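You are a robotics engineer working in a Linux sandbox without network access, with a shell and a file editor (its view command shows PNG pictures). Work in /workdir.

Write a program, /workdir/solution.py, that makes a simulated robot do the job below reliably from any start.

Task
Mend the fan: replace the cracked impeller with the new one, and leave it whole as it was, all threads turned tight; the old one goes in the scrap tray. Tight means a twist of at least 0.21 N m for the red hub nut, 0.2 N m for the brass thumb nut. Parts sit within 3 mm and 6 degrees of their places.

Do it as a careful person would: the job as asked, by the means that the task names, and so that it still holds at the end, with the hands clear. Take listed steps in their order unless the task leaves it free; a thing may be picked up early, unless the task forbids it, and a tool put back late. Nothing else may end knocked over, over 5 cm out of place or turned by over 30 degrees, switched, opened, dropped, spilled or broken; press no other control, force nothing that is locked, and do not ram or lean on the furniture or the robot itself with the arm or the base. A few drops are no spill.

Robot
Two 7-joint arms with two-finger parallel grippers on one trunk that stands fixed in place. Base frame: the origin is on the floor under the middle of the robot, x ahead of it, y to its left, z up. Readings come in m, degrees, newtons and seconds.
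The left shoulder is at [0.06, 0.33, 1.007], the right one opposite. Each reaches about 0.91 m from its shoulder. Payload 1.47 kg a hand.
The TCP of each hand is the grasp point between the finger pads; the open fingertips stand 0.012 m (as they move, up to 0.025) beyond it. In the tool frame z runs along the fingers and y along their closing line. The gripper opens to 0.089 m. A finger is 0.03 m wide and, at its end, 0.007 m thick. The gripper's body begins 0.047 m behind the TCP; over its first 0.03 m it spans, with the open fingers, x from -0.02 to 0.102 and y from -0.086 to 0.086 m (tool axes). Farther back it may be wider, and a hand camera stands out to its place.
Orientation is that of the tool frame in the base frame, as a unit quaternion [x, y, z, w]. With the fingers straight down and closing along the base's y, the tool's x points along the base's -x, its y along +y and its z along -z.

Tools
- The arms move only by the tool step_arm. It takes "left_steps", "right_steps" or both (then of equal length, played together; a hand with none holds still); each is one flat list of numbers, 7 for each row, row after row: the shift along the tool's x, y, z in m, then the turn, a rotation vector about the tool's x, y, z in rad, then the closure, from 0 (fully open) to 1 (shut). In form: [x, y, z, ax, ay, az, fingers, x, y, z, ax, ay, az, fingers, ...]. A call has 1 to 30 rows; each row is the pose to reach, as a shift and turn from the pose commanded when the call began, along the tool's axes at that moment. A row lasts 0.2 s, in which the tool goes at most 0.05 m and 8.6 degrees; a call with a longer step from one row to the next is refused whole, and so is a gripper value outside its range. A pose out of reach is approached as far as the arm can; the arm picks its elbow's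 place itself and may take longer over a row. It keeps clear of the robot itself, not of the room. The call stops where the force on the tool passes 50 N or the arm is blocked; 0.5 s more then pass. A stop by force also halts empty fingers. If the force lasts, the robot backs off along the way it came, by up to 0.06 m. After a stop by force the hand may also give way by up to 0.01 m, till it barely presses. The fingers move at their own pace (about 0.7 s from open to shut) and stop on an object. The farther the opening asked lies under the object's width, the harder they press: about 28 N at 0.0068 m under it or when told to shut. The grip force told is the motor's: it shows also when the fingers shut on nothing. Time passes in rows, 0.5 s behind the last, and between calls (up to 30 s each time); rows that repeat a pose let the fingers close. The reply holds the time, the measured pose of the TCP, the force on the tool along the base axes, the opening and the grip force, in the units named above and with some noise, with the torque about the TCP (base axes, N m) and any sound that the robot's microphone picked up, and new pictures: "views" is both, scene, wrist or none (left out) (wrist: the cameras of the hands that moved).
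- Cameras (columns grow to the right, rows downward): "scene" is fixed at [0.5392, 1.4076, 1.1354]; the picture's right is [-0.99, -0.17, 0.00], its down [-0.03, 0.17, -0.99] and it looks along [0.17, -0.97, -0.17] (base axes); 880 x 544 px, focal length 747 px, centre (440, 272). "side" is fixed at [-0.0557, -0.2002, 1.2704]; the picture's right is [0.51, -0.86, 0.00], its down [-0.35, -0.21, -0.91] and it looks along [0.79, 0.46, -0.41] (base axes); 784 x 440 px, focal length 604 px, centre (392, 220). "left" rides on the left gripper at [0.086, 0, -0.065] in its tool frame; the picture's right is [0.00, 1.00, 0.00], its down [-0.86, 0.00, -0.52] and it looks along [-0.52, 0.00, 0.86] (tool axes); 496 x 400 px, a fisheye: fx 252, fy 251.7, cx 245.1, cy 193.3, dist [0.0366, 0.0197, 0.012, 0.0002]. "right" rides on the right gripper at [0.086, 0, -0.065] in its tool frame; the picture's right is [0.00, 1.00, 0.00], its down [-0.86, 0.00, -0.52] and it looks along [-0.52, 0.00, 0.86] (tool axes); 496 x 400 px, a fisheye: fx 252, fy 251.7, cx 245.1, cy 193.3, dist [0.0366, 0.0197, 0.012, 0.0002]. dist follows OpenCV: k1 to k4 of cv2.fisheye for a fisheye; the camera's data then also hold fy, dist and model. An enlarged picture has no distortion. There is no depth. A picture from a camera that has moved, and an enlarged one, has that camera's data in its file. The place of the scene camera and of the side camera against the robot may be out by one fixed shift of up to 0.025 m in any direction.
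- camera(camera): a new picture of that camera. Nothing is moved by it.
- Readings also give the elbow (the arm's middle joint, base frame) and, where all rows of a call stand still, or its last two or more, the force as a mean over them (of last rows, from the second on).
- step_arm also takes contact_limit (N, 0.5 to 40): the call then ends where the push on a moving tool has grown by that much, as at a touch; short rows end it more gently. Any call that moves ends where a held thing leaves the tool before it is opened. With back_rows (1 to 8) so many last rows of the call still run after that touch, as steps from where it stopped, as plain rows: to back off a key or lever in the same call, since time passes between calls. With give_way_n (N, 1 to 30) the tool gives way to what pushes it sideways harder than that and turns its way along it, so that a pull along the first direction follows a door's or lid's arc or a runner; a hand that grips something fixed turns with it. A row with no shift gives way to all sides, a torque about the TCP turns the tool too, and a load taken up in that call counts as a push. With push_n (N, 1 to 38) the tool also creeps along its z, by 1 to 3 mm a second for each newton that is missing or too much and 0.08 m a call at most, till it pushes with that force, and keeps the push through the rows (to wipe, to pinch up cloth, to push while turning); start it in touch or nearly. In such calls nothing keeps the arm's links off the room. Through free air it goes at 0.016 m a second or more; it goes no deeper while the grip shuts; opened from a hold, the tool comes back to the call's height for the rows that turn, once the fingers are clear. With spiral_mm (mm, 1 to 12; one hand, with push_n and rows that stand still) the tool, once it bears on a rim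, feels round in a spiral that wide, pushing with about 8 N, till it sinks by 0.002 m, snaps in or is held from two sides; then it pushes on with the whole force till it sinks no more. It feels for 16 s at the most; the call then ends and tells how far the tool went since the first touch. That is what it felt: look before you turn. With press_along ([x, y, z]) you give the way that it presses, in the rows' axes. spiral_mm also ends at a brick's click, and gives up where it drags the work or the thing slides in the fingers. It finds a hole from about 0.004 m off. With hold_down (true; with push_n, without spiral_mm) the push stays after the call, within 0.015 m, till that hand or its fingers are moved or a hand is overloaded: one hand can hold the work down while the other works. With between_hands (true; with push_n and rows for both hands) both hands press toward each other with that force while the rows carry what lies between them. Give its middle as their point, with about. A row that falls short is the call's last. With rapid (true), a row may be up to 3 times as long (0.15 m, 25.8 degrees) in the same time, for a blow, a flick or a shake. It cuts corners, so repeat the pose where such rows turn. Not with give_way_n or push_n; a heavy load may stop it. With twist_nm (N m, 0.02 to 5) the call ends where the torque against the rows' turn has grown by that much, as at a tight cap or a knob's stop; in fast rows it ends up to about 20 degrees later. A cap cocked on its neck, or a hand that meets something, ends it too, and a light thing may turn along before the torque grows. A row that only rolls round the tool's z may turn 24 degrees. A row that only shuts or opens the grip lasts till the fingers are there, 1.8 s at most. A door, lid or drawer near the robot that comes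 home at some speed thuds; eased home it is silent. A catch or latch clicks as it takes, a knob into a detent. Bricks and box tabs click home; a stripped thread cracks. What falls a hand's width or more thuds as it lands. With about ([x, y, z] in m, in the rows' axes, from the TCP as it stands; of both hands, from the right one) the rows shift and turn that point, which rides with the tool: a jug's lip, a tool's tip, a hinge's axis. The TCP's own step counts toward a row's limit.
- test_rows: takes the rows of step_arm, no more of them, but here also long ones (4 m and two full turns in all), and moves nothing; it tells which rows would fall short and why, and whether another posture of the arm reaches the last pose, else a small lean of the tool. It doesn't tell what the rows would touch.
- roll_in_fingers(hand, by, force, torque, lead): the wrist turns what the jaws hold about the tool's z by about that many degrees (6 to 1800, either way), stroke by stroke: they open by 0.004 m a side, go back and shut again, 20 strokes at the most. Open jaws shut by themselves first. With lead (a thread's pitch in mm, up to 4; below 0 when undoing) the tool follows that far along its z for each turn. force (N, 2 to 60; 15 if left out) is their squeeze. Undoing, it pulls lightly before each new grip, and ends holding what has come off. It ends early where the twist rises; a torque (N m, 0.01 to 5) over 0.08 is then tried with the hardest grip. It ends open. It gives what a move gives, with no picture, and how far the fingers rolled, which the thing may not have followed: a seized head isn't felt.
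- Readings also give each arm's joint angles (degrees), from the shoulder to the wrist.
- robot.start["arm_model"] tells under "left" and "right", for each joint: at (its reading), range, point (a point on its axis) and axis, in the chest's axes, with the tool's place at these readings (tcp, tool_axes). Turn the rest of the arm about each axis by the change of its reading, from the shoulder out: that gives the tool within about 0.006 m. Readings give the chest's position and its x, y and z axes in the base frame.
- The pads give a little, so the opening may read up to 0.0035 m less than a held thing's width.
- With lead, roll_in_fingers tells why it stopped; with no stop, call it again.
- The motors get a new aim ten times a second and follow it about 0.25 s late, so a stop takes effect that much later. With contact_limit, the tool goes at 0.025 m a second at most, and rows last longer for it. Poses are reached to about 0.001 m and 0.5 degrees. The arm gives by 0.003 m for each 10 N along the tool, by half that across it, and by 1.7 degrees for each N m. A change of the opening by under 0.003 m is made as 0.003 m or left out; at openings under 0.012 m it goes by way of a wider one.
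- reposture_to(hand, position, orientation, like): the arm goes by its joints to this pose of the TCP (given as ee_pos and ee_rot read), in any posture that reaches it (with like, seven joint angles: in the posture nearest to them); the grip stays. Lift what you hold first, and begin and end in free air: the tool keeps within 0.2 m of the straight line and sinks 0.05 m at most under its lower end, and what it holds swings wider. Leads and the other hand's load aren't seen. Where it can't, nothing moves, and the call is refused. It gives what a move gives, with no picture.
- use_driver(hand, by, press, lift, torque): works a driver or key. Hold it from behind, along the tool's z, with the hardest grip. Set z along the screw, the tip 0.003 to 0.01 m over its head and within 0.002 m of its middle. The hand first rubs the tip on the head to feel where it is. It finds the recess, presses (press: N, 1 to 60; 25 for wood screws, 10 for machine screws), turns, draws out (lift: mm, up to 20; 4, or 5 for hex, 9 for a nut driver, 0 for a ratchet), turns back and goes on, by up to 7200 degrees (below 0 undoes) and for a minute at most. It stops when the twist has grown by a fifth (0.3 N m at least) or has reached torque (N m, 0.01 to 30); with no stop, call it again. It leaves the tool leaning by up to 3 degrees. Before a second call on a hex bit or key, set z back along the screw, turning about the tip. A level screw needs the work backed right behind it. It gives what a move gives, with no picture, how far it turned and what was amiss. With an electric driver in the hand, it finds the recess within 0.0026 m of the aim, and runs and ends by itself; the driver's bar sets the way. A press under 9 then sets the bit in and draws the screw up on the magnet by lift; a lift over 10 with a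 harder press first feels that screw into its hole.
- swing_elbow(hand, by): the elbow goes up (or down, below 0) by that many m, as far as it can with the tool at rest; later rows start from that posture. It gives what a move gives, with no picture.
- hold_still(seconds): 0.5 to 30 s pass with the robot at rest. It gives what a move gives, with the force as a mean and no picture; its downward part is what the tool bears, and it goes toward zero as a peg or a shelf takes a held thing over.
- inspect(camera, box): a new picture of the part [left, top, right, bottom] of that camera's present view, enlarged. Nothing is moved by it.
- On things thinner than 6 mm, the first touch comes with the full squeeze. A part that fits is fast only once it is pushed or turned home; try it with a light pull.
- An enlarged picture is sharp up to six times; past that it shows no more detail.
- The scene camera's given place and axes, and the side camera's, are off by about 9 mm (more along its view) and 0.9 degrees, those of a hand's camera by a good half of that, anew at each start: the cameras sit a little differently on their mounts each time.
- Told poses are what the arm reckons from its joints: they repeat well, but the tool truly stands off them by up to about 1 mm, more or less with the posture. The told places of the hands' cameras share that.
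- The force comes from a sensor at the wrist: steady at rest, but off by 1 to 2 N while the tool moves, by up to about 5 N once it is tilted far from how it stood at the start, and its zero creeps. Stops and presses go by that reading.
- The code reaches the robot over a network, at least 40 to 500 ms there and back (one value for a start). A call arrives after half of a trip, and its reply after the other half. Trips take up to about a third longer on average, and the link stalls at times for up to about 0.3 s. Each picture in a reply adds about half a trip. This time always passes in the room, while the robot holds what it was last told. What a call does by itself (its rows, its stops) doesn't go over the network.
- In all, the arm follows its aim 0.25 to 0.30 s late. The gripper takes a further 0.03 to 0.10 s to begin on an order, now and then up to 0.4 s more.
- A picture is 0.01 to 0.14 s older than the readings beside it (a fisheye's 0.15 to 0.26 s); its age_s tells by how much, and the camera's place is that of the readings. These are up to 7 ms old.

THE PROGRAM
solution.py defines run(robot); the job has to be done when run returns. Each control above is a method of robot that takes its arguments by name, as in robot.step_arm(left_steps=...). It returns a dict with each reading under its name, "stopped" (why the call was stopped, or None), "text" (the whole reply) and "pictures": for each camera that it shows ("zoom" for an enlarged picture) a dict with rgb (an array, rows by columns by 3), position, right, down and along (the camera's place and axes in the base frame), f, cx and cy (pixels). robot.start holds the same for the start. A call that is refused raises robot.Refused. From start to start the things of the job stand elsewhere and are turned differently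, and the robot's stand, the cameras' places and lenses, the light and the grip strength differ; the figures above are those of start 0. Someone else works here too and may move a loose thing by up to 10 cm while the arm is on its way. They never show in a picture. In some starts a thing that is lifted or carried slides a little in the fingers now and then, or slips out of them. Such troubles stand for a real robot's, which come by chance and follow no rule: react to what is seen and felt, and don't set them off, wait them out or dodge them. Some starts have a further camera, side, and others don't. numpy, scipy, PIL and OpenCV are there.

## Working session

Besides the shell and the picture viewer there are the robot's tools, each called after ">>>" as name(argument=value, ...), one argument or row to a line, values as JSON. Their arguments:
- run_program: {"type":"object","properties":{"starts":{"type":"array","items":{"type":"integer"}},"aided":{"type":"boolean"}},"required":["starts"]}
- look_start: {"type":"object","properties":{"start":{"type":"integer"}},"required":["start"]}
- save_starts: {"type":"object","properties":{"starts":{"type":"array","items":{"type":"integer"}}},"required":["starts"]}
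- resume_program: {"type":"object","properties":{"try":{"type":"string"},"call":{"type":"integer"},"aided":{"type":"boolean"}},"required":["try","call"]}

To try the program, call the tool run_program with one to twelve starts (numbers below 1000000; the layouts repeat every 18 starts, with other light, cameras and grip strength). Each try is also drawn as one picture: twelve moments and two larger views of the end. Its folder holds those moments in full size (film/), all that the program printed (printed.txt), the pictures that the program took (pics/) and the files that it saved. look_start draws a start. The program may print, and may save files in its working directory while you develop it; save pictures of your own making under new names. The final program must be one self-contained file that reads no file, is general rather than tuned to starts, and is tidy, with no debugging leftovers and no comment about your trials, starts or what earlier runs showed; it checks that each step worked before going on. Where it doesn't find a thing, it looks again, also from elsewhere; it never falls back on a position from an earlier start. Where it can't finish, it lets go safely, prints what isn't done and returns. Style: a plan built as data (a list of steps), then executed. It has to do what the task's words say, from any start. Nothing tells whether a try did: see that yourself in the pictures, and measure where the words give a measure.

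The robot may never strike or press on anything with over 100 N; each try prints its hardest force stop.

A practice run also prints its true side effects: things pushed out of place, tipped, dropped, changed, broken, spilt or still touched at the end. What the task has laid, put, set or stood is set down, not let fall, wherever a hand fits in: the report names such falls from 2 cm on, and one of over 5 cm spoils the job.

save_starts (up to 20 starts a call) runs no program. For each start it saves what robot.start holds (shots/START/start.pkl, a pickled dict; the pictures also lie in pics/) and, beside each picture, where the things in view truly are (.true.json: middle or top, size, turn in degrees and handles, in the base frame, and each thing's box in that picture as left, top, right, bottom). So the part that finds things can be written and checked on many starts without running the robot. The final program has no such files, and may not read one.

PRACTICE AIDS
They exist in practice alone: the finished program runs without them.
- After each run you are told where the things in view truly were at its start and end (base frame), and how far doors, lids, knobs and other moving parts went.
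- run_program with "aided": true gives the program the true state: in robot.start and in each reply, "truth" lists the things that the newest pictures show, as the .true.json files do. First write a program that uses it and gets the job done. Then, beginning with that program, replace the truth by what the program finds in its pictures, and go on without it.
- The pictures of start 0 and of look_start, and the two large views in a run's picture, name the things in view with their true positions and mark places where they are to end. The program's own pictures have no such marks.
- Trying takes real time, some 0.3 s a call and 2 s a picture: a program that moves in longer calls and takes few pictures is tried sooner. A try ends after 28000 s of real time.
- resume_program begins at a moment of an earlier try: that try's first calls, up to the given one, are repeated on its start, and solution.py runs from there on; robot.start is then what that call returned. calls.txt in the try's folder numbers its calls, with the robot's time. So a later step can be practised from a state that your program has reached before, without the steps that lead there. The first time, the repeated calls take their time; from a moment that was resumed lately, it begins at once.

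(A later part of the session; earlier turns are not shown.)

```bash
cd /workdir; sed -n 1,420p solution.py
```

```text
"""Mend the fan: swap the cracked impeller for the new one and screw everything tight again.

The left hand does the work, guided by its own camera. The right hand takes the cracked impeller over where the
scrap tray is too far for the left one. Lengths are in metres, angles in degrees and places in the base frame.
"""
from contextlib import suppress
from dataclasses import dataclass
from itertools import product
from typing import Callable, Optional

import cv2
import numpy as np
from scipy.ndimage import distance_transform_edt, gaussian_filter1d, label, maximum_filter
from scipy.optimize import least_squares
from scipy.spatial.distance import cdist
from scipy.spatial.transform import Rotation

UP = np.array([0.0, 0.0, 1.0])
BENCH = 0.74
TRAVEL = BENCH + 0.2            # at this height of the TCP, whatever is held clears the fan
OVERHEAD = BENCH + 0.28         # and at this one, the gripper clears whatever has fallen on the fan

BASE_RADIUS = 0.134             # the fan's base plate, to its corners
FRAME_RADIUS = 0.1              # its posts and all that is on them
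POST_CIRCLE = 0.084
SHROUD_RADIUS, SHROUD_EDGES = 0.074, (0.05, 0.08)
STUD = ((0.002,), BENCH + 0.132)        # marks: the radii of their edges, and their height
SHOULDER = ((0.006,), BENCH + 0.116)
SHAFT = ((0.003,), BENCH + 0.102)
WIRE_RINGS = (0.033, 0.047, 0.061, 0.073)
EYELET_RINGS = (0.009,)
EYELET_DEPTH = 0.016            # under the top of the guard's knob
TRAY_SIDE, TRAY_RIM, TRAY_FLOOR = 0.17, BENCH + 0.03, BENCH + 0.004

FULL_OPENING = 0.089
FINGERTIP = 0.0245              # beyond the TCP, when the fingers are nearly shut
GRIP_HEIGHT = 0.012             # of the TCP over the top of a part: the fingertips reach about as far under it
TURNING_HEIGHT = 0.0135         # over the top of a seated nut: the fingertips stay clear of what it sits on
FINGER_HALF = 0.015             # along the tool's x
TOOL_LENGTH = 0.247             # from the middle of the wrist to the TCP
FOREARM_RADIUS = 0.115          # with its bend and its joints
GRIPPER = np.array([            # boxes in the tool's axes: their least and greatest x, greatest y and greatest z
    [-FINGER_HALF, FINGER_HALF, 0.028, FINGERTIP], [-0.02, 0.02, 0.07, -0.02],
    [-0.02, 0.102, 0.05, -0.047], [-0.045, 0.045, 0.045, -0.077]])
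CAMERA_PLACE = np.array([0.086, 0.0, -0.065])
CAMERA_AXES = np.array([[0.0, -0.8562, -0.5167], [1.0, 0.0, 0.0], [0.0, -0.5167, 0.8562]])
CAMERA_DOUBT = 0.024            # how far a camera may be from its told place
WRIST_RANGE = 141               # the last joint is used this far to either side
ROLL_STEP = 23.5
CLEARING = 0.06                 # a part is lifted and lowered straight for this far
UPRIGHT_REACH = 0.68            # from the shoulder, for turning a nut
LEAN_AT_FAN = 30                # with more lean, the gripper's body would come near the posts
STEEPEST = 57                   # with more lean, the wrist would come down on the bench
GENTLY = dict(pace=0.005, contact_limit=6)      # for a move on which something may be in the way
REST_POSTURE = [-21, 0, 0, 100, 0, 90, 0]


class Trouble(Exception):
    """A step did not work out; it may be tried again."""


def wrap(angle, period=360):
    return (angle + period / 2) % period - period / 2


def heading(angle):
    """Level unit vectors at angles from the base's x."""
    return np.stack([np.cos(np.radians(angle)), np.sin(np.radians(angle)), np.zeros_like(angle, float)], -1)


def bearing(vector):
    return np.degrees(np.arctan2(vector[1], vector[0]))


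def apart(a, b):
    """The distance between places as seen from above."""
    return np.linalg.norm((a - b)[..., :2], axis=-1)


def at_height(point, z):
    return np.array([point[0], point[1], z])


def orientation(yaw, lean=0.0):
    """The tool's axes: its camera side toward the yaw, its fingers down and leaning that way."""
    return Rotation.from_euler("ZXY", [yaw, 180, lean], degrees=True).as_matrix()


def turned(angle, axis=UP):
    return Rotation.from_rotvec(np.radians(angle) * axis).as_matrix()


# ---------------------------------------------------------------------------------------------------- the parts

def hue_of(wanted, saturation):
    """A paint: a function that tells from 0 to 1 how much colours are like it."""
    def paint(colours):
        hue, purity, value = np.moveaxis(cv2.cvtColor(np.clip(colours / 255, 0, 1), cv2.COLOR_RGB2HSV), -1, 0)
        return (np.exp(-(wrap(hue - wanted) / 18) ** 4) * np.clip((purity - saturation) / 0.15, 0, 1)
                * np.clip(value / 0.06 - 1, 0, 1))
    return paint


BRASS, RED, TAN = hue_of(42, 0.45), hue_of(3, 0.3), hue_of(38, 0.18)


def white(colours):
    return np.sqrt(np.clip(colours.min(-1) / 255, 0, 1))


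def dark_wire(colours):
    return cv2.morphologyEx(np.log(np.maximum(colours.max(-1), 10)), cv2.MORPH_BLACKHAT, np.ones((5, 5)))


def disc(r, angle):
    """Patterns tell, round a part's middle, where to compare its paint and with what."""
    return r < 0.028, r < 0.013


def blades(r, angle):
    return (r > 0.028) & (r < 0.058), np.exp(5j * angle)


def wires(r, angle):
    return (r > 0.026) & (r < 0.08), sum(np.exp(-((r - radius) / 0.002) ** 2) for radius in WIRE_RINGS)


@dataclass(frozen=True)
class Kind:
    """What is known about a sort of part."""
    rings: tuple                # radii of the edges on its top face
    width: float                # between the fingers
    height: float
    radius: float               # over all
    seat: float                 # height of its top when it is in place on the fan
    pin: tuple                  # the tip of what it goes on
    pattern: Callable
    depth: float                # of the pattern under the top
    symmetry: float = 1.0       # the turn after which it looks the same
    pitch: float = 0.0
    thread: float = 0.0         # how far it rises before it is free
    tight: float = 0.0          # N m


THUMB_NUT = Kind((0.012, 0.00415), 0.025, 0.015, 0.0125, BENCH + 0.135, STUD, disc, 0.004,
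                 pitch=0.001, thread=0.006, tight=0.2)
HUB_NUT = Kind((0.01345, 0.00518), 0.028, 0.015, 0.014, BENCH + 0.103, SHAFT, disc, 0.004,
               pitch=0.00125, thread=0.007, tight=0.21)
IMPELLER = Kind((0.01655, 0.0058), 0.034, 0.028, 0.063, BENCH + 0.088, SHAFT, blades, 0.02, symmetry=72)
GUARD = Kind((0.018,), 0.038, 0.02, 0.093, BENCH + 0.136, STUD, wires, 0.018, symmetry=120)
COLLAR = Kind((0.012,), 0.024, 0.0, 0.012, BENCH + 0.06, SHAFT, disc, 0.0)


@dataclass(eq=False)
class Part:
    """One part, and what was last learnt about it."""
    name: str
    kind: Kind
    paint: Callable
    mounted: bool = True
    post: Optional[int] = None          # the post that it belongs on; None for the middle of the fan
    top: Optional[np.ndarray] = None    # the middle of its top face
    spin: float = 0.0                   # its turn about the vertical
    spot: Optional[np.ndarray] = None   # where it is to wait on the bench
    lost_by: Optional["Hand"] = None    # it got away from that hand, and is yet to be found and fetched
    blocked: tuple = ()                 # the tool's axes at the times when it met something beside the part


# ------------------------------------------------------------------------------------------------------ seeing

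class View:
    """A picture together with the place and axes of the camera that took it."""

    def __init__(self, picture, origin, axes, gains):
        self.picture, self.origin, self.axes = picture, origin, axes
        self.rgb = (picture["rgb"] * gains).astype(np.float32)

    def pixels(self, points):
        return project(self.picture, (points - self.origin) @ self.axes)

    def colours(self, points):
        """The colours at a two-dimensional array of points, and which of them are in view."""
        uv = np.clip(self.pixels(points), -9, 9999).astype(np.float32)
        rows, columns = self.rgb.shape[:2]
        seen = (uv[..., 0] > 1) & (uv[..., 0] < columns - 2) & (uv[..., 1] > 1) & (uv[..., 1] < rows - 2)
        return cv2.remap(self.rgb, uv[..., 0], uv[..., 1], cv2.INTER_CUBIC, borderMode=cv2.BORDER_REPLICATE), seen

    def along(self, point, z):
        """Where the line of sight through a point meets a height."""
        return self.origin + (point - self.origin) * (z - self.origin[2]) / (point[2] - self.origin[2])


def project(lens, local):
    """The pixels of points that are given in the camera's axes."""
    x, y, z = np.moveaxis(local, -1, 0)
    if lens.get("model") == "fisheye":
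        off = np.hypot(x, y) + 1e-12
        angle = np.minimum(np.arctan2(off, z), 1.5)
        scale = angle * np.polyval([*lens["dist"][::-1], 1], angle ** 2) / off
    else:
        scale = 1 / np.maximum(z, 1e-6)
    return np.stack([lens["cx"] + lens["f"] * x * scale, lens["cy"] + lens.get("fy", lens["f"]) * y * scale], -1)


def plane_grid(centre, half, cell, frame=np.eye(3)):
    steps = np.arange(-round(half / cell), round(half / cell) + 1) * cell
    return centre + steps[:, None, None] * frame[:, 0] + steps[None, :, None] * frame[:, 1]


def polar_grid(radius, cell):
    steps = np.arange(-int(radius / cell) - 2, int(radius / cell) + 3) * cell
    field = steps[:, None] + 1j * steps[None, :]
    return np.abs(field), np.angle(field)


def correlate(image, kernel):
    if np.iscomplexobj(kernel):
        return correlate(image, kernel.real) + 1j * correlate(image, kernel.imag)
    return cv2.filter2D(image.astype(np.float32), -1, kernel.astype(np.float32), borderType=cv2.BORDER_CONSTANT)


def best_cell(scores):
    return np.unravel_index(np.argmax(scores), scores.shape)


def rises(view, guess, spread):
    """Heights over and under a guess, so close together that a thing has the right size at one of them."""
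    steps = int(np.ceil(spread / (0.025 * (view.origin[2] - guess[2]))))
    return np.linspace(-spread, spread, 2 * steps + 1)


def pattern_scores(colours, seen, part, cell):
    """For each cell, how well the paint round it follows a part's pattern; complex where the pattern has a phase."""
    window, pattern = part.kind.pattern(*polar_grid(part.kind.radius + 0.02, cell))
    weights = window / window.sum()
    pattern = pattern - np.sum(pattern * weights)
    paint = part.paint(colours)
    variance = np.maximum(correlate(paint ** 2, weights) - correlate(paint, weights) ** 2, 0) + 0.03 ** 2
    match = correlate(paint, pattern * weights) / np.sqrt(variance * np.sum(np.abs(pattern) ** 2 * weights))
    return match * (correlate(seen, weights) > 0.7)


def strength(match):
    return np.abs(match) if np.iscomplexobj(match) else match


def pattern_matches(view, part, guess, reach, spread=0.0, cell=0.002):
    """The places within reach of a guess that look most like the top of a part, each with a score and a phase."""
    kind, found = part.kind, []
    for rise in rises(view, guess, spread):
        grid = plane_grid(guess + (rise - kind.depth) * UP, reach + kind.radius + 0.02, cell)
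        match = pattern_scores(*view.colours(grid), part, cell)
        scores = strength(match) * (apart(grid, guess) <= reach)
        peaks = np.argwhere((scores == maximum_filter(scores, int(0.03 / cell))) & (scores > 0.2))
        found += [(scores[i, j], grid[i, j] + kind.depth * UP, np.angle(match[i, j], deg=True)) for i, j in peaks]
    return sorted(found, key=lambda entry: -entry[0])


def ring_scores(colours, seen, radii, cell):
    """For each cell, how well edges run along circles round it: 1 at best, 0 by chance."""
    smooth = cv2.GaussianBlur(np.sqrt(np.maximum(colours, 0)), (0, 0), 1.0)
    gx, gy = np.gradient(smooth, axis=(0, 1))
    xx, yy, xy = (gx * gx).sum(-1), (gy * gy).sum(-1), (gx * gy).sum(-1)
    energy = xx + yy
    weight = seen / (energy + 3 * np.median(energy[seen]) + 1e-4) if seen.any() else seen * 0.0
    r, angle = polar_grid(max(radii) + 2 * cell, cell)
    rings = [np.exp(-0.5 * ((r - radius) / (0.7 * cell)) ** 2) for radius in radii]
    kernel = sum(ring / ring.sum() for ring in rings) / len(rings)
    return (correlate((xx - yy) * weight, kernel * np.cos(2 * angle))
            + correlate(2 * xy * weight, kernel * np.sin(2 * angle)))


def search_rings(view, guess, radii, reach, spread=0.0, frame=np.eye(3)):
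    """The best score and middle for circles within reach of a guess, up to a spread higher or lower."""
    cell = max(min(max(radii) / 45, min(radii) / 12), 0.00015, reach / 150)
    found = []
    for rise in rises(view, guess, spread):
        centre = view.along(guess, guess[2] + rise)
        near = reach + np.linalg.norm(centre - guess - rise * UP)
        grid = plane_grid(centre, near + max(radii) + 4 * cell, cell, frame)
        scores = ring_scores(*view.colours(grid), radii, cell) * (np.linalg.norm(grid - centre, axis=-1) <= near)
        found.append((float(scores.max()), grid[best_cell(scores)]))
    return max(found, key=lambda entry: entry[0])


def search_aslant(views, rate, what, guess, reach, size, cell, taken):
    """The best score, place and frame for a flat thing at any slant near a guess, rated in several views at once."""
    found = []
    for tilt in range(0, 61, 15):
        for hinge in heading(np.linspace(0, 360, max(1, tilt // 3), endpoint=False)):
            frame = turned(tilt, hinge)
            for rise in np.arange(-reach, reach, 3 * cell):
                grid = plane_grid(guess + rise * frame[:, 2], reach + size, cell, frame)
                scores = strength(np.mean([rate(*view.colours(grid), what, cell) for view in views], axis=0))
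                scores *= (np.linalg.norm(grid - guess, axis=-1) < reach) & (grid[..., 2] > BENCH)
                for place in taken:
                    scores *= np.linalg.norm(grid - place, axis=-1) > 0.014
                found.append((float(scores.max()), grid[best_cell(scores)], frame))
    return max(found, key=lambda entry: entry[0])


def ring_edges(view, centre, radius, frame, window):
    """Points of the sharpest edge near a circle, one for each of many directions, and their weights."""
    outward = heading(np.arange(360)) @ frame.T
    step = 0.00004
    offsets = np.arange(-round(window / step) - 6, round(window / step) + 7) * step
    colours, seen = view.colours(centre + outward[:, None] * (radius + offsets)[None, :, None])
    colours = np.sqrt(np.maximum(colours, 0)).reshape(72, 5, -1, 3).mean(1)
    slope = np.linalg.norm(gaussian_filter1d(colours, 2.0, axis=1, order=1), axis=-1)[:, 5:-5]
    offsets = offsets[5:-5]
    peaks = (slope[:, 1:-1] >= slope[:, :-2]) & (slope[:, 1:-1] > slope[:, 2:])
    rating = peaks * np.sqrt(slope[:, 1:-1]) * np.exp(-0.5 * (offsets[1:-1] / (0.6 * window)) ** 2)
    rows, best = np.arange(72), rating.argmax(1) + 1
    before, top, after = slope[rows, best - 1], slope[rows, best], slope[rows, best + 1]
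    found = offsets[best] + step * 0.5 * (before - after) / np.minimum(before - 2 * top + after, -1e-9)
    good = (rating.max(1) > 0) & (top > 0.015) & seen.reshape(72, -1).all(1)
    return (centre + outward[2::5] * (radius + found)[:, None])[good], np.minimum(top[good] / 0.1, 1)


def fit_rings(view, centre, radii, frame=np.eye(3), hinge=None):
    """Fit circles of known size to their edges: the share of edge found, their middle and their frame.

    With a hinge (a unit vector) their plane may also turn about that direction. A chamfer shows two edges, so the
    fit begins at several distances.
    """
    return max((refine_rings(view, centre + (centre - view.origin) * farther, radii, frame, hinge)
                for farther in (0.0, 0.03, -0.03)), key=lambda entry: entry[0])


def refine_rings(view, centre, radii, frame, hinge):
    share = 0.0
    for window in (0.0006, 0.0004, 0.00025):
        edges = [ring_edges(view, centre, radius, frame, window) for radius in radii]
        sights = np.vstack([points for points, _ in edges]) - view.origin
        weights = np.concatenate([weight for _, weight in edges])
        wanted = np.concatenate([np.full(len(points), radius) for (points, _), radius in zip(edges, radii)])
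        if len(sights) < 20:
            return 0.0, centre, frame

        def pose(x):
            return centre + x[:3] / 1000, frame if hinge is None else turned(5 * x[3], hinge) @ frame

        def misses(x):
            middle, axes = pose(x)
            hits = view.origin + sights * ((middle - view.origin) @ axes[:, 2] / (sights @ axes[:, 2]))[:, None]
            return (np.linalg.norm(hits - middle, axis=1) - wanted) * 1000

        best = least_squares(lambda x: np.r_[misses(x) * weights, 0.01 * x], np.zeros(4), loss="cauchy",
                             f_scale=window * 250).x
        share = np.sum(np.abs(misses(best)) < 0.09) / (72 * len(radii))
        centre, frame = pose(best)
    return share, centre, frame


def fit_guard(view, top, frame):
    """Fit the guard to its dark wires: the share of wire found, its top and its frame (x toward an eyelet)."""
    round_about, spokes = np.arange(5.0, 360, 10), np.arange(0.0, 360, 60)
    stations = (0.038, 0.042, 0.052, 0.056, 0.065, 0.069)
    points = np.vstack([r * heading(round_about) for r in WIRE_RINGS] + [r * heading(spokes) for r in stations])
    runs = np.vstack([heading(round_about + 90)] * len(WIRE_RINGS) + [heading(spokes)] * len(stations))
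    points = points - GUARD.depth * UP
    offsets = np.arange(-45, 46) * 0.0002
    share = 0.0
    for window in (0.005, 0.003, 0.002, 0.001):
        places = top + points @ frame.T
        across = np.cross(runs @ frame.T, places - view.origin)
        across /= np.linalg.norm(across, axis=1)[:, None]
        colours, seen = view.colours(places[:, None] + across[:, None] * offsets[None, :, None])
        light = np.log(np.maximum(colours.max(-1), 10))
        beside = np.minimum(np.roll(light, 14, 1), np.roll(light, -14, 1))
        within = np.maximum(np.roll(light, 5, 1), np.roll(light, -5, 1))
        contrast = gaussian_filter1d(np.clip(beside - within, 0, 0.6), 3, axis=1) * (np.abs(offsets) <= window)
        good = (contrast.max(1) > 0.12) & seen.all(1)
        found = places + across * offsets[contrast.argmax(1)][:, None]

        def pose(x):
            return top + x[:3] / 1000, Rotation.from_rotvec(x[3:] / 60).as_matrix() @ frame

        def misses(x):
            middle, axes = pose(x)
            return np.sum((middle + points @ axes.T - found) * across, axis=1)[good] * 1000

        best = least_squares(lambda x: np.r_[misses(x), 0.03 * x], np.zeros(6), loss="cauchy", f_scale=window * 250).x
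        share = np.sum(np.abs(misses(best)) < 0.5) / len(points)
        top, frame = pose(best)
    return share, top, frame


def triangle_spin(view, centre, marks):
    """The turn, from 0 to 120 degrees, at which three marks lie evenly on the posts' circle."""
    cell, scores = 0.0005, np.zeros(360)
    for radii, z in marks:
        grid = plane_grid(at_height(centre, z), 0.102, cell)
        near = maximum_filter(ring_scores(*view.colours(grid), radii, cell), 7)
        cells = np.round(len(grid) // 2 + heading(np.arange(360)) * POST_CIRCLE / cell).astype(int)
        scores = np.maximum(scores, near[cells[:, 0], cells[:, 1]])
    return float(np.argmax(gaussian_filter1d(scores.reshape(3, 120).sum(0), 1.5, mode="wrap")))


def outline(view, part, guess, reach):
    """The box round a part's paint near a guess: its middle, its sides and the bearing of the short one; or None."""
    grid = plane_grid(guess, reach + part.kind.radius, 0.0005)
    colours, seen = view.colours(grid)
    patches, count = label(cv2.morphologyEx(np.uint8(seen & (part.paint(colours) > 0.3)), cv2.MORPH_CLOSE,
                                            np.ones((7, 7))))
    points = [grid[patches == number] for number in range(1, count + 1) if np.sum(patches == number) > 600]
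    if not points:
        return None
    nearest = min(points, key=lambda patch: apart(patch.mean(0), guess))
    middle, sides, angle = cv2.minAreaRect(np.float32(nearest[:, :2]))
    return at_height(middle, guess[2]), np.sort(sides), angle + 90 * (sides[0] > sides[1])


def match_tray(view, guess, reach):
    """The share of the tray that is seen and its middle, from the square that holds most red and least bench."""
    cell = 0.002
    grid = plane_grid(at_height(guess, TRAY_RIM), reach + TRAY_SIDE, cell)
    colours, seen = view.colours(grid)
    red = RED(colours)
    hidden = np.maximum(TAN(colours), colours.max(-1) < 45)
```

```bash
cd /workdir; cat src/c_hand.py
```

```text
# ------------------------------------------------------------------------------------------------------ moving

@dataclass
class Load:
    """How a part sits in the fingers."""
    part: Part
    offset: np.ndarray          # its top in the tool's axes
    lean: float                 # the tool's lean at which the part is upright
    spin: float                 # its turn less the tool's yaw
    width: float                # the least that it may measure between the fingers
    doubt: float                # how much higher than thought it may come to bear


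class Hand:
    """One arm with its gripper and camera."""

    def __init__(self, robot, side):
        self.robot, self.side = robot, side
        self.shoulder = np.add(robot.start["chest position"], [0.06, 0.33 if side == "left" else -0.33, 0.0])
        model = robot.start["arm_model"][side]
        self.wrist_sense = -np.sign(np.dot(model["axis"][-1], model["tool_axes"][2]))
        self.load = None
        self.correction = np.zeros(6)
        self.calibrated = False
        self.read(robot.start)
        self.opening = self.width
        self.lens = robot.camera(camera=side)["pictures"][side]
        shades = np.log(self.lens["rgb"].reshape(-1, 3) + 10.0)
        self.gains = np.exp(-np.median(shades - shades.mean(1, keepdims=True), axis=0))

    def read(self, reply):
        self.tcp = np.array(reply[self.side + "_ee_pos"])
        self.axes = Rotation.from_quat(reply[self.side + "_ee_rot"]).as_matrix()
        self.yaw = bearing(self.axes[:, 1]) + 90
        self.lean = np.degrees(np.arcsin(self.axes[2, 0]))
        self.width = reply[self.side + "_width"]
        self.twist = reply[self.side + "_wrist_torque"][2]      # against a clockwise turn
        self.upper_arm = reply[self.side + "_joint angles"][2]                      # its roll, which drifts
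        self.wrist = reply[self.side + "_joint angles"][-1] * self.wrist_sense      # grows with the yaw

    def outward(self, point):
        """The yaw at which the wrist is in the middle of its range."""
        return bearing(point - self.shoulder)

    def reach(self, z, lean=0.0):
        """How far from the shoulder, seen from above, the TCP gets with ease."""
        rise = z + TOOL_LENGTH * np.cos(np.radians(lean)) - self.shoulder[2]
        return 0.076 + np.sqrt(0.635 ** 2 - rise ** 2) + TOOL_LENGTH * np.sin(np.radians(lean))

    def reaches(self, tcp, axes):
        wrist = tcp - TOOL_LENGTH * axes[:, 2]
        return 0.24 < apart(wrist, self.shoulder) < self.reach(wrist[2] - TOOL_LENGTH)

    def gap(self, tcp, axes, points):
        """How far the gripper and the forearm stay from points, with the tool at a pose."""
        x, y, z = ((points - tcp) @ axes).T[:, :, None]
        beyond = np.maximum(GRIPPER[:, 0] - x, x - GRIPPER[:, 1]), abs(y) - GRIPPER[:, 2], z - GRIPPER[:, 3]
        arm = np.linspace(tcp - TOOL_LENGTH * axes[:, 2], self.shoulder, 15)
        return min(np.max(beyond, axis=0).min(), cdist(points, arm).min() - FOREARM_RADIUS)

    def lean_for(self, point):
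        """The least outward lean that brings a point, and the way up from it, within reach."""
        distance = apart(point, self.shoulder)
        return next((lean for lean in range(45) if distance <= self.reach(point[2] + CLEARING, lean)), 45)

    def over(self, point, lean=0.0, z=TRAVEL):
        """The place above a point, or the nearest one within reach."""
        share = min(1.0, self.reach(z, lean) / apart(point, self.shoulder))
        return at_height(self.shoulder + (point - self.shoulder) * share, z)

    def row(self, shift=(0, 0, 0), turn=(0, 0, 0)):
        return [*shift, *turn, float(np.clip(1 - self.opening / FULL_OPENING, 0, 1))]

    def play(self, rows, **feel):
        """Run rows. Tells whether they ended at what was to be felt; any other stop is a trouble."""
        reply = self.robot.step_arm(**{self.side + "_steps": np.ravel(rows).tolist()}, views="none", **feel)
        self.read(reply)
        if self.load and self.width < self.load.width - 0.008:
            part = self.load.part
            part.top, part.lost_by, self.load = self.load_top(), self, None
            raise Trouble(f"the {part.name} slipped out of the fingers")
        if reply["stopped"] and not feel:
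            raise Trouble(f"the {self.side} arm was stopped: {reply['stopped']}")
        return bool(reply["stopped"])

    def go(self, point, yaw=None, lean=None, pace=0.04, **feel):
        """Move the TCP along a straight line, by a pace for each row. Tells whether it ended at a touch."""
        yaw, lean = self.yaw if yaw is None else yaw, self.lean if lean is None else lean
        for _ in range(8):
            start, before = self.tcp, self.axes
            now = self.outward(self.tcp) + self.wrist
            now += wrap(self.yaw - now)
            turn = self.outward(point) + wrap(yaw - self.outward(point)) - now
            count = int(max(np.linalg.norm(point - self.tcp) / pace, np.hypot(turn, lean - self.lean) / 7.5)) + 1
            rows = []
            for share in np.minimum(np.arange(1, min(count + 2, 28)) / count, 1):
                axes = orientation(now + turn * share, self.lean + (lean - self.lean) * share)
                rows.append(self.row((point - self.tcp) * share @ self.axes,
                                     Rotation.from_matrix(self.axes.T @ axes).as_rotvec()))
            if self.play(rows, **feel):
                return True
            if count <= len(rows) and np.linalg.norm(point - self.tcp) < 0.003 and abs(wrap(yaw - self.yaw)) < 2:
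                return False
            stalled = np.linalg.norm(self.tcp - start) < 0.001 and np.allclose(self.axes, before, atol=0.02)
            if stalled and not (self.load and self.load.part.mounted):      # the arm gives before the fan slides
                break
        raise Trouble(f"the {self.side} arm does not reach {np.round(point, 3)}")

    def rise(self):
        if self.tcp[2] < TRAVEL - 0.004:
            self.go(self.over(self.tcp, self.lean))

    def travel(self, point, yaw=None, lean=0.0, z=TRAVEL):
        """Go up, then across to above a point."""
        if abs(self.upper_arm) > (90 if self.load else 65):
            self.rest()
        self.rise()
        self.go(self.over(point, lean, z), self.outward(point) if yaw is None else yaw, lean)

    def rest(self):
        """Get out of the way, high up and to the side, and unwind the shoulder there."""
        place = at_height(self.shoulder + [0.42, 0.16 * np.sign(self.shoulder[1]), 0.0], 1.12)
        self.rise()
        self.go(place, self.outward(place), 0.0)
        if abs(self.upper_arm) > 25:
            self.read(self.robot.reposture_to(hand=self.side, position=place.tolist(), like=REST_POSTURE,
                                              orientation=Rotation.from_matrix(self.axes).as_quat().tolist()))

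    def fingers(self, opening):
        self.opening = opening
        self.play([self.row()])

    def grip(self, part, anyhow=False):
        """Shut the fingers on a part; anyhow, if it may be standing on its rim and be caught by its faces."""
        width, doubt = (part.kind.height, 0.02) if anyhow else (part.kind.width, 0.007)
        self.fingers(0.0)
        if not width - 0.003 <= self.width <= part.kind.width + 0.003:
            raise Trouble(f"the fingers did not shut on the {part.name}")
        offset = (part.top - self.tcp) @ self.axes * [1, 0, 1]
        self.load = Load(part, offset, self.lean, part.spin - self.yaw, width, doubt)

    def lift(self, way=UP, length=CLEARING - GRIP_HEIGHT):
        """Pull the gripped part up gently. Tells whether it came free."""
        start = self.tcp
        return not (self.go(start + 0.004 * way, pace=0.001, contact_limit=4)
                    or self.go(start + length * way, pace=0.004, contact_limit=6))

    def release(self, kind):
        self.load = None
        self.fingers(kind.width + 0.01)

    def load_top(self):
        return self.tcp + self.axes @ self.load.offset

    def tcp_for(self, top, yaw):
        """Where the TCP has to be for the held part to stand upright with its top at a place."""
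        return top - orientation(yaw, self.load.lean) @ self.load.offset

    def carry(self, top, yaw, **feel):
        return self.go(self.tcp_for(top, yaw), yaw, self.load.lean, **feel)

    def lower(self, top, yaw, force):
        """Lower the held part till it bears. Tells how far its top then is over the place."""
        if not self.carry(top + 0.005 * UP, yaw, pace=0.003, contact_limit=force):
            self.carry(top - 0.006 * UP, yaw, pace=0.0015, contact_limit=force)
        return self.load_top()[2] - top[2]

    def feel_in(self, top):
        """Feel round for the pin that the held part bears on. Tells how far its top then is over the place."""
        self.play([self.row()] * 3, push_n=8, spiral_mm=3, press_along=(-UP @ self.axes).tolist())
        return self.load_top()[2] - top[2]

    def regrip(self, kind, wrist, z):
        """Open the fingers, roll the wrist to an angle, go to a height and shut them again."""
        turn, sink = self.wrist - wrist, self.tcp[2] - z
        count = int(abs(turn) / ROLL_STEP) + 1
        self.opening = kind.width + 0.009
        rows = [self.row()] + [self.row((0, 0, sink), (0, 0, np.radians(turn) * share))
                               for share in np.arange(count + 1) / count]
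        self.opening = 0.0
        self.play(rows + [self.row(rows[-1][:3], rows[-1][3:6])])
        if abs(self.width - kind.width) > 0.003:
            raise Trouble("the fingers did not shut on the nut")

    def roll(self, turn, pitch, step=ROLL_STEP, **feel):
        """Turn what is gripped, clockwise from above, following its thread. Tells whether a twist ended it."""
        count = int(np.ceil(abs(turn) / step))
        return self.play([self.row((0, 0, pitch * angle / 360), (0, 0, np.radians(angle)))
                          for angle in turn * np.arange(1, count + 1) / count], **feel)

    def view(self, picture, tcp=None, correction=None):
        """A picture with its camera's true pose: the told one, corrected for how it sits on its mount."""
        tcp, correction = self.tcp if tcp is None else tcp, self.correction if correction is None else correction
        told = np.column_stack([picture["right"], picture["down"], picture["along"]])
        origin = tcp + told @ CAMERA_AXES.T @ (CAMERA_PLACE + correction[:3])
        return View(picture, origin, told @ Rotation.from_rotvec(correction[3:]).as_matrix(), self.gains)

    def glance(self):
        return self.view(self.robot.camera(camera=self.side)["pictures"][self.side])

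    def look(self, point, radius):
        """An enlarged view of a level circle."""
        rim = (point + radius * heading(np.arange(0, 360, 30)) - self.tcp) @ self.axes
        pixels = project(self.lens, (rim - CAMERA_PLACE - self.correction[:3]) @ CAMERA_AXES)
        size = np.array(self.lens["rgb"].shape[1::-1]) - 1
        half = np.clip(np.ptp(pixels, axis=0).max() / 2 + 6, 40, size.min() / 2)
        middle = np.clip((pixels.min(0) + pixels.max(0)) / 2, half, size - half)
        box = [int(edge) for edge in (*(middle - half), *(middle + half))]
        return self.view(self.robot.inspect(camera=self.side, box=box)["pictures"]["zoom"])

    def measure(self, radii, guess, reach, spread):
        """The view and the middle of level circles near a guess, or None. Their size tells their height."""
        for _ in range(2):
            view = self.look(guess, max(radii) + reach + spread)
            score, guess = search_rings(view, guess, radii, reach, spread)
            if score < 0.45 / np.sqrt(len(radii)):
                return None
            if reach <= 0.006:
                break
            reach, spread = 0.003, min(spread, 0.004)
        share, centre, _ = fit_rings(view, guess, radii)
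        outermost, _ = search_rings(view, centre, radii[:1], 0.0005)
        return (view, centre) if share > 0.55 and outermost > 0.15 else None

    def sight(self, radii, guess, reach=0.005, spread=0.0):
        """The middle of level circles near a guess, at the guess's height if that agrees with their size."""
        found = self.measure(radii, guess, reach, spread if self.calibrated else CAMERA_DOUBT)
        if found is None:
            return None
        view, centre = found
        agrees = abs(centre[2] - guess[2]) < (view.origin[2] - guess[2]) * 0.00014 / max(radii)
        return view.along(centre, guess[2]) if agrees else centre

    def calibrate(self, radii, target):
        """Learn how the camera sits on its mount, from many sides of circles whose height is known."""
        z, outward, guess, sightings = target[2], self.outward(target), target, []
        for turn, back, side, rise in ((0, 0.06, 0, 0), (0, 0.03, 0.06, 0), (0, 0.03, -0.06, 0), (120, 0, 0, 0),
                                       (0, 0, 0, -0.035), (-120, 0, 0, 0), (0, 0, 0, 0.08)):
            place = target - back * heading(outward) + side * heading(outward + 90)
            self.go(self.over(place, z=TRAVEL + rise), outward + turn, 0.0)
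            found = self.measure(radii, guess, 0.02, CAMERA_DOUBT)
            if found:
                view, centre = found
                sightings.append((view.picture, self.tcp, (centre - view.origin) @ view.axes))
                guess = at_height(centre, z)
        if len(sightings) < 6:
            raise Trouble(f"the {self.side} camera lost sight of its target")

        def misses(x):
            errors = []
            for picture, tcp, local in sightings:
                told = dict(picture, rgb=np.zeros((1, 1, 3)))
                view = self.view(told, tcp, x[:6] * [1, 1, 1, 10, 10, 10] / 1000)
                centre, known = view.origin + view.axes @ local, at_height(target, z) + np.r_[x[6:], 0] / 1000
                errors.append([*(view.along(centre, z) - known)[:2], (centre[2] - z) * 0.03 / (view.origin[2] - z)])
            return np.ravel(errors) * 1000

        best = least_squares(lambda x: np.r_[misses(x), 0.03 * x[:3], 0.3 * x[3:6]], np.zeros(8)).x
        if np.abs(misses(best)).max() > 1.0:
            raise Trouble(f"the views of the {self.side} camera disagree")
        self.correction, self.calibrated = best[:6] * [1, 1, 1, 10, 10, 10] / 1000, True

    def check_load(self):
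        """See how the held part sits in the fingers by now. Tells whether it was made out."""
        load, kind, hinge = self.load, self.load.part.kind, self.axes[:, 1]
        guess = self.load_top()
        view = self.look(guess, kind.radius + 0.006 if kind is GUARD else kind.width / 2 + 0.01)
        upright = self.axes @ orientation(self.yaw, load.lean).T @ turned(self.yaw + load.spin)
        for tilt in (0, -8, 8, -16, 16, -26, 26):
            frame = turned(tilt, hinge) @ upright
            if kind is GUARD:
                share, top, frame = max((fit_guard(view, guess - sink * UP, frame) for sink in (0, 0.004, 0.008)),
                                        key=lambda entry: entry[0])
            else:
                _, top = search_rings(view, guess - 0.003 * UP, kind.rings, 0.007, 0.006, frame)
                share, top, frame = fit_rings(view, top, kind.rings, frame, hinge)
            if share > 0.45:
                load.offset = (top - self.tcp) @ self.axes
                load.lean = min(np.degrees(np.arcsin(frame[:, 2] @ self.axes[:, 0])), STEEPEST)
                load.spin = bearing(frame[:, 0]) - self.yaw
                return True
        return False
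```

```bash
cd /workdir; sed -n 1,330p src/d_job.py
```

```text
# ----------------------------------------------------------------------------------------------------- the job

THUMB_NUTS = ("first thumb nut", "second thumb nut", "third thumb nut")
STANDPOINTS = ((0, 0, 0), (-0.06, 0.12, 0), (-0.06, -0.12, 0), (0.08, 0, 0))      # for a search, round its middle


class Job:
    """What is known about the bench, and the steps of the work. Each step may be repeated after a trouble."""

    def __init__(self, robot):
        self.left, self.right = Hand(robot, "left"), Hand(robot, "right")
        self.nuts = [Part(name, THUMB_NUT, BRASS, post=post) for post, name in enumerate(THUMB_NUTS)]
        self.guard = Part("guard", GUARD, dark_wire)
        self.hub_nut = Part("hub nut", HUB_NUT, RED)
        self.cracked = Part("cracked impeller", IMPELLER, TAN)
        self.new = Part("new impeller", IMPELLER, white, mounted=False)
        self.stack = [self.guard, self.hub_nut, self.cracked, self.new, Part("collar", COLLAR, white)]
        self.parts = {part.name: part for part in self.nuts + self.stack}
        self.fan = self.tray = self.grid = self.bare = None
        self.spin = self.blade_spin = 0.0       # of the first post, and of the blades as they were found
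        self.fan_known = False
        self.drawn, self.swung = np.zeros(3), 0.0       # how far the robot has slid and turned the fan
        self.slid = False                               # it has done so since the fan was last found

    # Finding

    def place_of(self, part):
        """Where the top of a part is when it sits on the fan."""
        off_centre = 0.0 if part.post is None else POST_CIRCLE * heading(self.spin + 120.0 * part.post)
        return at_height(self.fan + off_centre, part.kind.seat)

    def uppermost(self):
        return next(part for part in self.stack if part.mounted)

    def examine(self, hand, part, guess, reach=0.005, spread=0.0):
        """Look closely for a part near a guess, and note its place. Tells whether it is there."""
        kind, spin = part.kind, part.spin
        if kind is GUARD:
            view = hand.look(guess, kind.radius + reach)
            if reach > 0.005:
                matches = pattern_matches(view, part, guess, reach, 0.012 if hand.calibrated else CAMERA_DOUBT, 0.001)
                if not matches:
                    return False
                guess = matches[0][1]
                marks = (THUMB_NUT.rings, guess[2] - 0.001), (EYELET_RINGS, guess[2] - EYELET_DEPTH)
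                spin += wrap(triangle_spin(view, guess, marks) - spin, kind.symmetry)
            share, top, frame = fit_guard(view, guess, turned(spin))
            top, spin = top if share > 0.4 else None, bearing(frame[:, 0])
        else:
            top = hand.sight(kind.rings, guess, reach, spread)
            if kind is IMPELLER and top is not None and reach > 0.005:
                matches = pattern_matches(hand.glance(), part, top, 0.004)
                spin = matches[0][2] / 5 if matches else spin
        if top is None:
            return False
        if apart(top, part.top) > 0.008:
            part.blocked = ()
        part.top, part.spin = top, spin
        return True

    def visit(self, hand, part, guess, reach, spread):
        """Go above a guess and examine a part there."""
        lean = hand.lean_for(guess)
        back, z = (0.04, TRAVEL + 0.04) if part.kind is GUARD else (0.0, TRAVEL)
        hand.rise()
        hand.opening = part.kind.width + 0.012
        hand.travel(guess - back * heading(hand.outward(guess)), lean=lean, z=z)
        return self.examine(hand, part, guess, reach, spread)

    def overlook(self, hand, point):
        """A view from high up, straight down on a point."""
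        hand.travel(point - 0.09 * heading(hand.outward(point)), lean=25.0, z=TRAVEL + 0.12)
        return hand.glance()

    def lookalikes(self, part):
        return [other.top for other in self.parts.values()
                if other.kind is part.kind and other is not part and other.top is not None]

    def approachable(self, point, near):
        """Whether a point lies by a bare place of the bench, or near another one and not much farther back."""
        return (self.bare[apart(self.grid, point) < 0.02].any()
                or (apart(point, near) < 0.25 and point[0] < near[0] + 0.12))

    def locate(self, hand, part):
        """Find a part: where it was last seen, or else anywhere round there."""
        last, kind = part.top, part.kind
        if self.visit(hand, part, last, 0.012, kind.thread if part.mounted else 0.0):
            return
        if part.mounted and self.fan_known:
            self.lose_fan()
        level = at_height(last, kind.seat if part.mounted else BENCH + kind.height)
        for shift in STANDPOINTS:
            view = self.overlook(hand, level + shift)
            others = [view.along(other, level[2]) for other in self.lookalikes(part)]
            guesses = [top for _, top, _ in pattern_matches(view, part, level, 0.4)
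                       if self.approachable(top, last) and all(apart(top, other) > kind.radius for other in others)]
            for guess in guesses[:3]:
                if self.visit(hand, part, guess, 0.02, 0.008) or self.tip_over(hand, part, guess):
                    return
        raise Trouble(f"the {part.name} is not to be found")

    def tip_over(self, hand, part, guess):
        """If a nut stands on its rim near a guess, push it over onto a face. Tells whether it then lies there."""
        kind = part.kind
        if part.mounted or not kind.thread or apart(guess, self.fan) < BASE_RADIUS:
            return False
        hand.travel(guess - CAMERA_PLACE[0] * heading(hand.outward(guess)))
        guess = at_height(guess, BENCH + kind.radius)
        box = outline(hand.look(guess, kind.radius + 0.02), part, guess, 0.02)
        if box is None or np.abs(box[1] - (kind.height, kind.width)).max() > 0.004:
            return False
        middle, _, axis = box
        push = min(heading(np.array([axis, axis + 180])), key=lambda way: apart(middle + 0.01 * way, part.spot))
        start = at_height(middle - 0.03 * push, BENCH + kind.width - 0.014 + FINGERTIP)
        hand.opening = 0.0
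        hand.travel(start, self.clear_yaw(hand, start, 0.0, axis, 180))
        for forward, upward in ((0.0, 0.0), (0.013, 0.013), (0.028, 0.013)):
            if hand.go(start + forward * push + upward * UP, pace=0.003, contact_limit=4):
                break
        return self.visit(hand, part, at_height(middle + 0.02 * push, BENCH + kind.height), 0.02, 0.0)

    def locate_aslant(self, hand, part):
        """Find a part that lies on or against something, at any height and slant. Gives the way that its top faces."""
        kind, middle, others = part.kind, at_height(part.top, BENCH + 0.07), self.lookalikes(part)
        views = [self.overlook(hand, middle + shift) for shift in STANDPOINTS]
        _, place, frame = search_aslant(views, pattern_scores, part, middle, 0.11, kind.radius, 0.003, others)
        top, views = place + kind.depth * frame[:, 2], []
        for shift in STANDPOINTS:
            self.overlook(hand, top + shift)
            views.append(hand.look(top, kind.radius + 0.01 if kind is GUARD else kind.width))
        if kind is GUARD:
            fits = [fit_guard(view, top, frame @ turned(spin)) for view in views for spin in range(0, 60, 10)]
            score, top, frame = max(fits, key=lambda entry: entry[0])
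        else:
            score, top, frame = search_aslant(views, ring_scores, kind.rings, top, 0.015, kind.width / 2, 0.0005,
                                              others)
        if score < (0.4 if kind is GUARD else 0.25):
            raise Trouble(f"the {part.name} is not to be found")
        part.top = top
        return frame[:, 2]

    def find_fallen(self, hand, part):
        """Find a part that has slipped out of the fingers; unless it is on its pin or lies free, fetch it out."""
        kind, home, slipped_at = part.kind, self.place_of(part), part.top
        part.mounted = bool(apart(slipped_at, home) < 0.03
                            and self.visit(hand, part, home + kind.thread * UP, 0.012, 0.008)
                            and apart(part.top, home) < 0.004)
        if not part.mounted:
            if part.top is slipped_at:
                part.top = at_height(slipped_at, BENCH + kind.height)
            try:
                self.locate(hand, part)
                free = apart(part.top, self.fan) > 0.17 and part.top[2] < BENCH + kind.height + 0.012
            except Trouble:
                free = False
            if part.blocked or not free:
                self.salvage(hand, part, self.locate_aslant(hand, part))
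        part.lost_by = None

    def settle_fan(self, centre, spin):
        centre, turn = at_height(centre, BENCH), wrap(spin - self.spin, 120)
        if self.slid:
            self.drawn, self.swung, self.slid = self.drawn + centre - self.fan, self.swung + turn, False
        self.fan, self.spin = centre, self.spin + turn
        for part in self.parts.values():
            if part.mounted:
                part.top = at_height(self.place_of(part), part.kind.seat if part.top is None else part.top[2])
        self.fan_known = True

    def lose_fan(self):
        self.fan_known = False
        raise Trouble("the fan is not where it was")

    def find_fan(self):
        """Find the fan from what is uppermost on it, unless nothing has put its place in doubt."""
        if not self.fan_known:
            part = self.uppermost()
            self.locate(self.left, part)
            if part is self.guard:
                self.settle_fan(part.top, part.spin)
            else:
                self.overlook(self.left, part.top)
                view = self.left.look(part.top, FRAME_RADIUS + 0.02)
                self.settle_fan(part.top, triangle_spin(view, part.top, (STUD, SHOULDER)))

    def sight_mark(self, mark, place, back=0.0):
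        """The exact middle of a mark of the fan, seen from above or from farther back."""
        hand, (radii, z) = self.left, mark
        lean = hand.load.lean if hand.load else hand.lean_for(place)
        for turn in (0, 50, -50):
            yaw = hand.outward(place) + turn
            hand.travel(place - back * heading(yaw), yaw, lean)
            found = hand.measure(radii, at_height(place, z), 0.004, 0.0)
            if found:
                return found[0].along(found[1], z)
        return self.lose_fan()

    def sight_studs(self):
        studs = np.array([self.sight_mark(STUD, self.place_of(nut)) for nut in self.nuts])
        turns = [wrap(bearing(stud - studs.mean(0)) - self.spin, 120) for stud in studs]
        self.settle_fan(studs.mean(0), self.spin + np.mean(turns))

    def find_tray(self, hand):
        for shift in ((0, 0, 0), (0, 0, 0), (-0.06, 0.1, 0), (-0.06, -0.1, 0), (0, 0, 0)):
            share, middle = match_tray(self.overlook(hand, self.tray + shift), self.tray, 0.15)
            if share > 0.4:
                moved, self.tray = apart(middle, self.tray), middle
                if moved < 0.02:
                    return
        raise Trouble("the scrap tray is not to be found")

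    # Making room

    def loose_things(self, but=None):
        """The middles and radii of what lies on the bench, or is to lie there."""
        things = [(self.tray, TRAY_SIDE * 0.7)]
        for part in self.parts.values():
            places = (part.spot, None if part.mounted else part.top)
            things += [(place, part.kind.radius) for place in places if place is not None and part is not but]
        return things

    def best_spot(self, part, taker, leeway=0.0):
        """The best place for a part to wait for a hand, or None: on the bare bench, in reach, with room round it.

        With a leeway, the place may be that much tighter and farther off.
        """
        room = distance_transform_edt(self.bare) * apart(self.grid[0, 0], self.grid[0, 1])
        for place, radius in self.loose_things(but=part) + [(self.fan, BASE_RADIUS)]:
            room = np.minimum(room, apart(self.grid, place) - radius)
        giving, taking = apart(self.grid, self.left.shoulder), apart(self.grid, taker.shoulder)
        excess = np.max([max(part.kind.radius + 0.005, 0.04) - room, giving - 0.73, taking - 0.77,
                         self.grid[..., 0] - (self.fan - self.drawn)[0] - 0.02], axis=0)
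        fit = (excess < leeway) & (apart(self.grid, self.fan) > 0.19) & (np.minimum(giving, taking) > 0.3)
        strain = np.maximum(np.maximum(giving, taking) - 0.66, 0)
        merit = np.minimum(room - part.kind.radius, 0.05) - 0.5 * strain - 0.1 * apart(self.grid, self.fan)
        if part.kind.thread:        # a nut may roll
            merit += 0.25 * np.minimum(self.grid[..., 0] - self.grid[self.bare][:, 0].min(), 0.18)
        return self.grid[best_cell(np.where(fit, merit, -1))] if fit.any() else None

    def scrapping_hand(self):
        """The left hand, unless the tray is far for it and there is a spot where the right one can take over."""
        far = self.left.lean_for(self.tray) > LEAN_AT_FAN
        return self.right if far and self.best_spot(self.cracked, self.right) is not None else self.left

    def allot_spot(self, part):
        taker = self.scrapping_hand() if part is self.cracked else self.left
        for leeway in np.linspace(0.0, 0.03, 7):
            spot = self.best_spot(part, taker, leeway)
            if spot is not None:
                part.spot = spot
                return
        raise Trouble(f"there is no room for the {part.name}")

    def clear_yaw(self, hand, point, lean, spin=0.0, period=10.0, blocked=()):
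        """Of the yaws a period apart, the one nearest to outward that clears the fan and is not known as blocked."""
        outward, behind = hand.outward(point), 0.045 + 0.1 * np.sin(np.radians(lean))

        def cost(yaw):
            ahead, aside = heading(np.array([yaw, yaw + 90])) @ (self.fan - point)
            gap = np.hypot(max(-behind - ahead, ahead - 0.105, 0), max(abs(aside) - 0.086, 0)) - FRAME_RADIUS
            alike = sum(abs(heading(yaw + 90) @ axes[:, 1]) ** 3 for axes in blocked)
            return abs(yaw - outward) + 1000 * alike + 100000 * max(0.015 - gap, 0)

        turns = wrap(spin - outward + np.arange(0, 360, period))
        return min(outward + turns[np.abs(turns) < 130], key=cost)

    def obstacles(self, but):
        """Points on the fan, and on the rims of the other parts."""
        circle = heading(np.arange(0, 360, 6))
        points = [self.fan + SHROUD_RADIUS * circle + z * UP for z in SHROUD_EDGES]
        points += [at_height(self.place_of(nut), z) + 0.006 * circle[::10]
                   for nut in self.nuts for z in np.linspace(BENCH, STUD[1], 14)]
        for part in self.parts.values():
            if part is not but and part.top is not None:
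                rim = WIRE_RINGS[-1] if part.kind is GUARD else part.kind.radius
                points += [part.top + part.kind.width / 2 * circle, part.top + rim * circle - part.kind.depth * UP]
        return np.vstack(points)

    def way_in(self, hand, part, axis):
        """The TCP, yaw and lean that best keep the arm clear at a part, and the slant against the part's axis."""
        obstacles, outward, ways = self.obstacles(but=part), hand.outward(part.top), []
        for turn, lean in product(range(-130, 131, 5), range(0, 71, 5)):
            axes = orientation(outward + turn, lean)
            slant, askew, _ = np.degrees(np.arcsin(np.clip(axis @ axes, -1, 1)))
            tcp = part.top - 0.011 * axis - axes @ [-FINGER_HALF * min(slant / 30, 1), 0.0, FINGERTIP]
            gap, path = hand.gap(tcp, axes, obstacles), (at_height(tcp - CLEARING * axes[:, 2], OVERHEAD), tcp)
            if gap > -0.006 and -5 < slant < STEEPEST and all(hand.reaches(place, axes) for place in path):
                tried = sum(np.exp(-np.sum((axes - other) ** 2) / 0.6) for other in part.blocked)
                tightness = np.interp(gap, (-0.006, 0.004, 0.01), (330, 30, 0))
                cost = tightness + 0.5 * askew ** 2 + abs(slant - 8) + 0.2 * abs(turn) + 200 * tried
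                ways.append((cost, tcp, outward + turn, lean, slant))
        if not ways:
            raise Trouble(f"the {part.name} lies out of reach")
        return min(ways, key=lambda way: way[0])[1:]

    def slide_fan(self, shift, turn=0.0):
        """Slide the fan over the bench by what is uppermost on it."""
        hand, part = self.left, self.uppermost()
        self.straddle(hand, part, hand.lean_for(part.top + shift))
        hand.grip(part)
        self.fan_known, self.slid = False, True
        hand.go(hand.tcp + shift, hand.yaw + turn, pace=0.006)
        part.top = hand.load_top()
        hand.release(part.kind)
        self.find_fan()

    # Handling

    def straddle(self, hand, part, lean=0.0):
        """Bring the open fingers round a part."""
        self.locate(hand, part)
        lean = max(lean, hand.lean_for(part.top))
        spin, period = (part.spin + 60, 120.0) if part.kind is GUARD else (0.0, 10.0)
        yaw = self.clear_yaw(hand, part.top, lean, spin, period, part.blocked)
        above = GRIP_HEIGHT * UP + FINGER_HALF * np.sin(np.radians(lean)) * (UP - heading(yaw))
        hand.travel(part.top, yaw, lean)
        met = hand.go(part.top + above + 0.03 * UP, **({} if part.mounted else GENTLY))
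        if not (met or self.examine(hand, part, part.top)):
            raise Trouble(f"the {part.name} is no longer where it was")
        if met or hand.go(part.top + above, pace=0.003, contact_limit=5):
            part.blocked += (hand.axes,)
            part.lost_by = None if part.mounted else hand
            raise Trouble(f"the fingers met something at the {part.name}")
        part.blocked = ()

    def pick(self, hand, part, lean=0.0):
        if hand.load is None:
            if part.mounted:
                self.find_fan()
            self.straddle(hand, part, lean)
```

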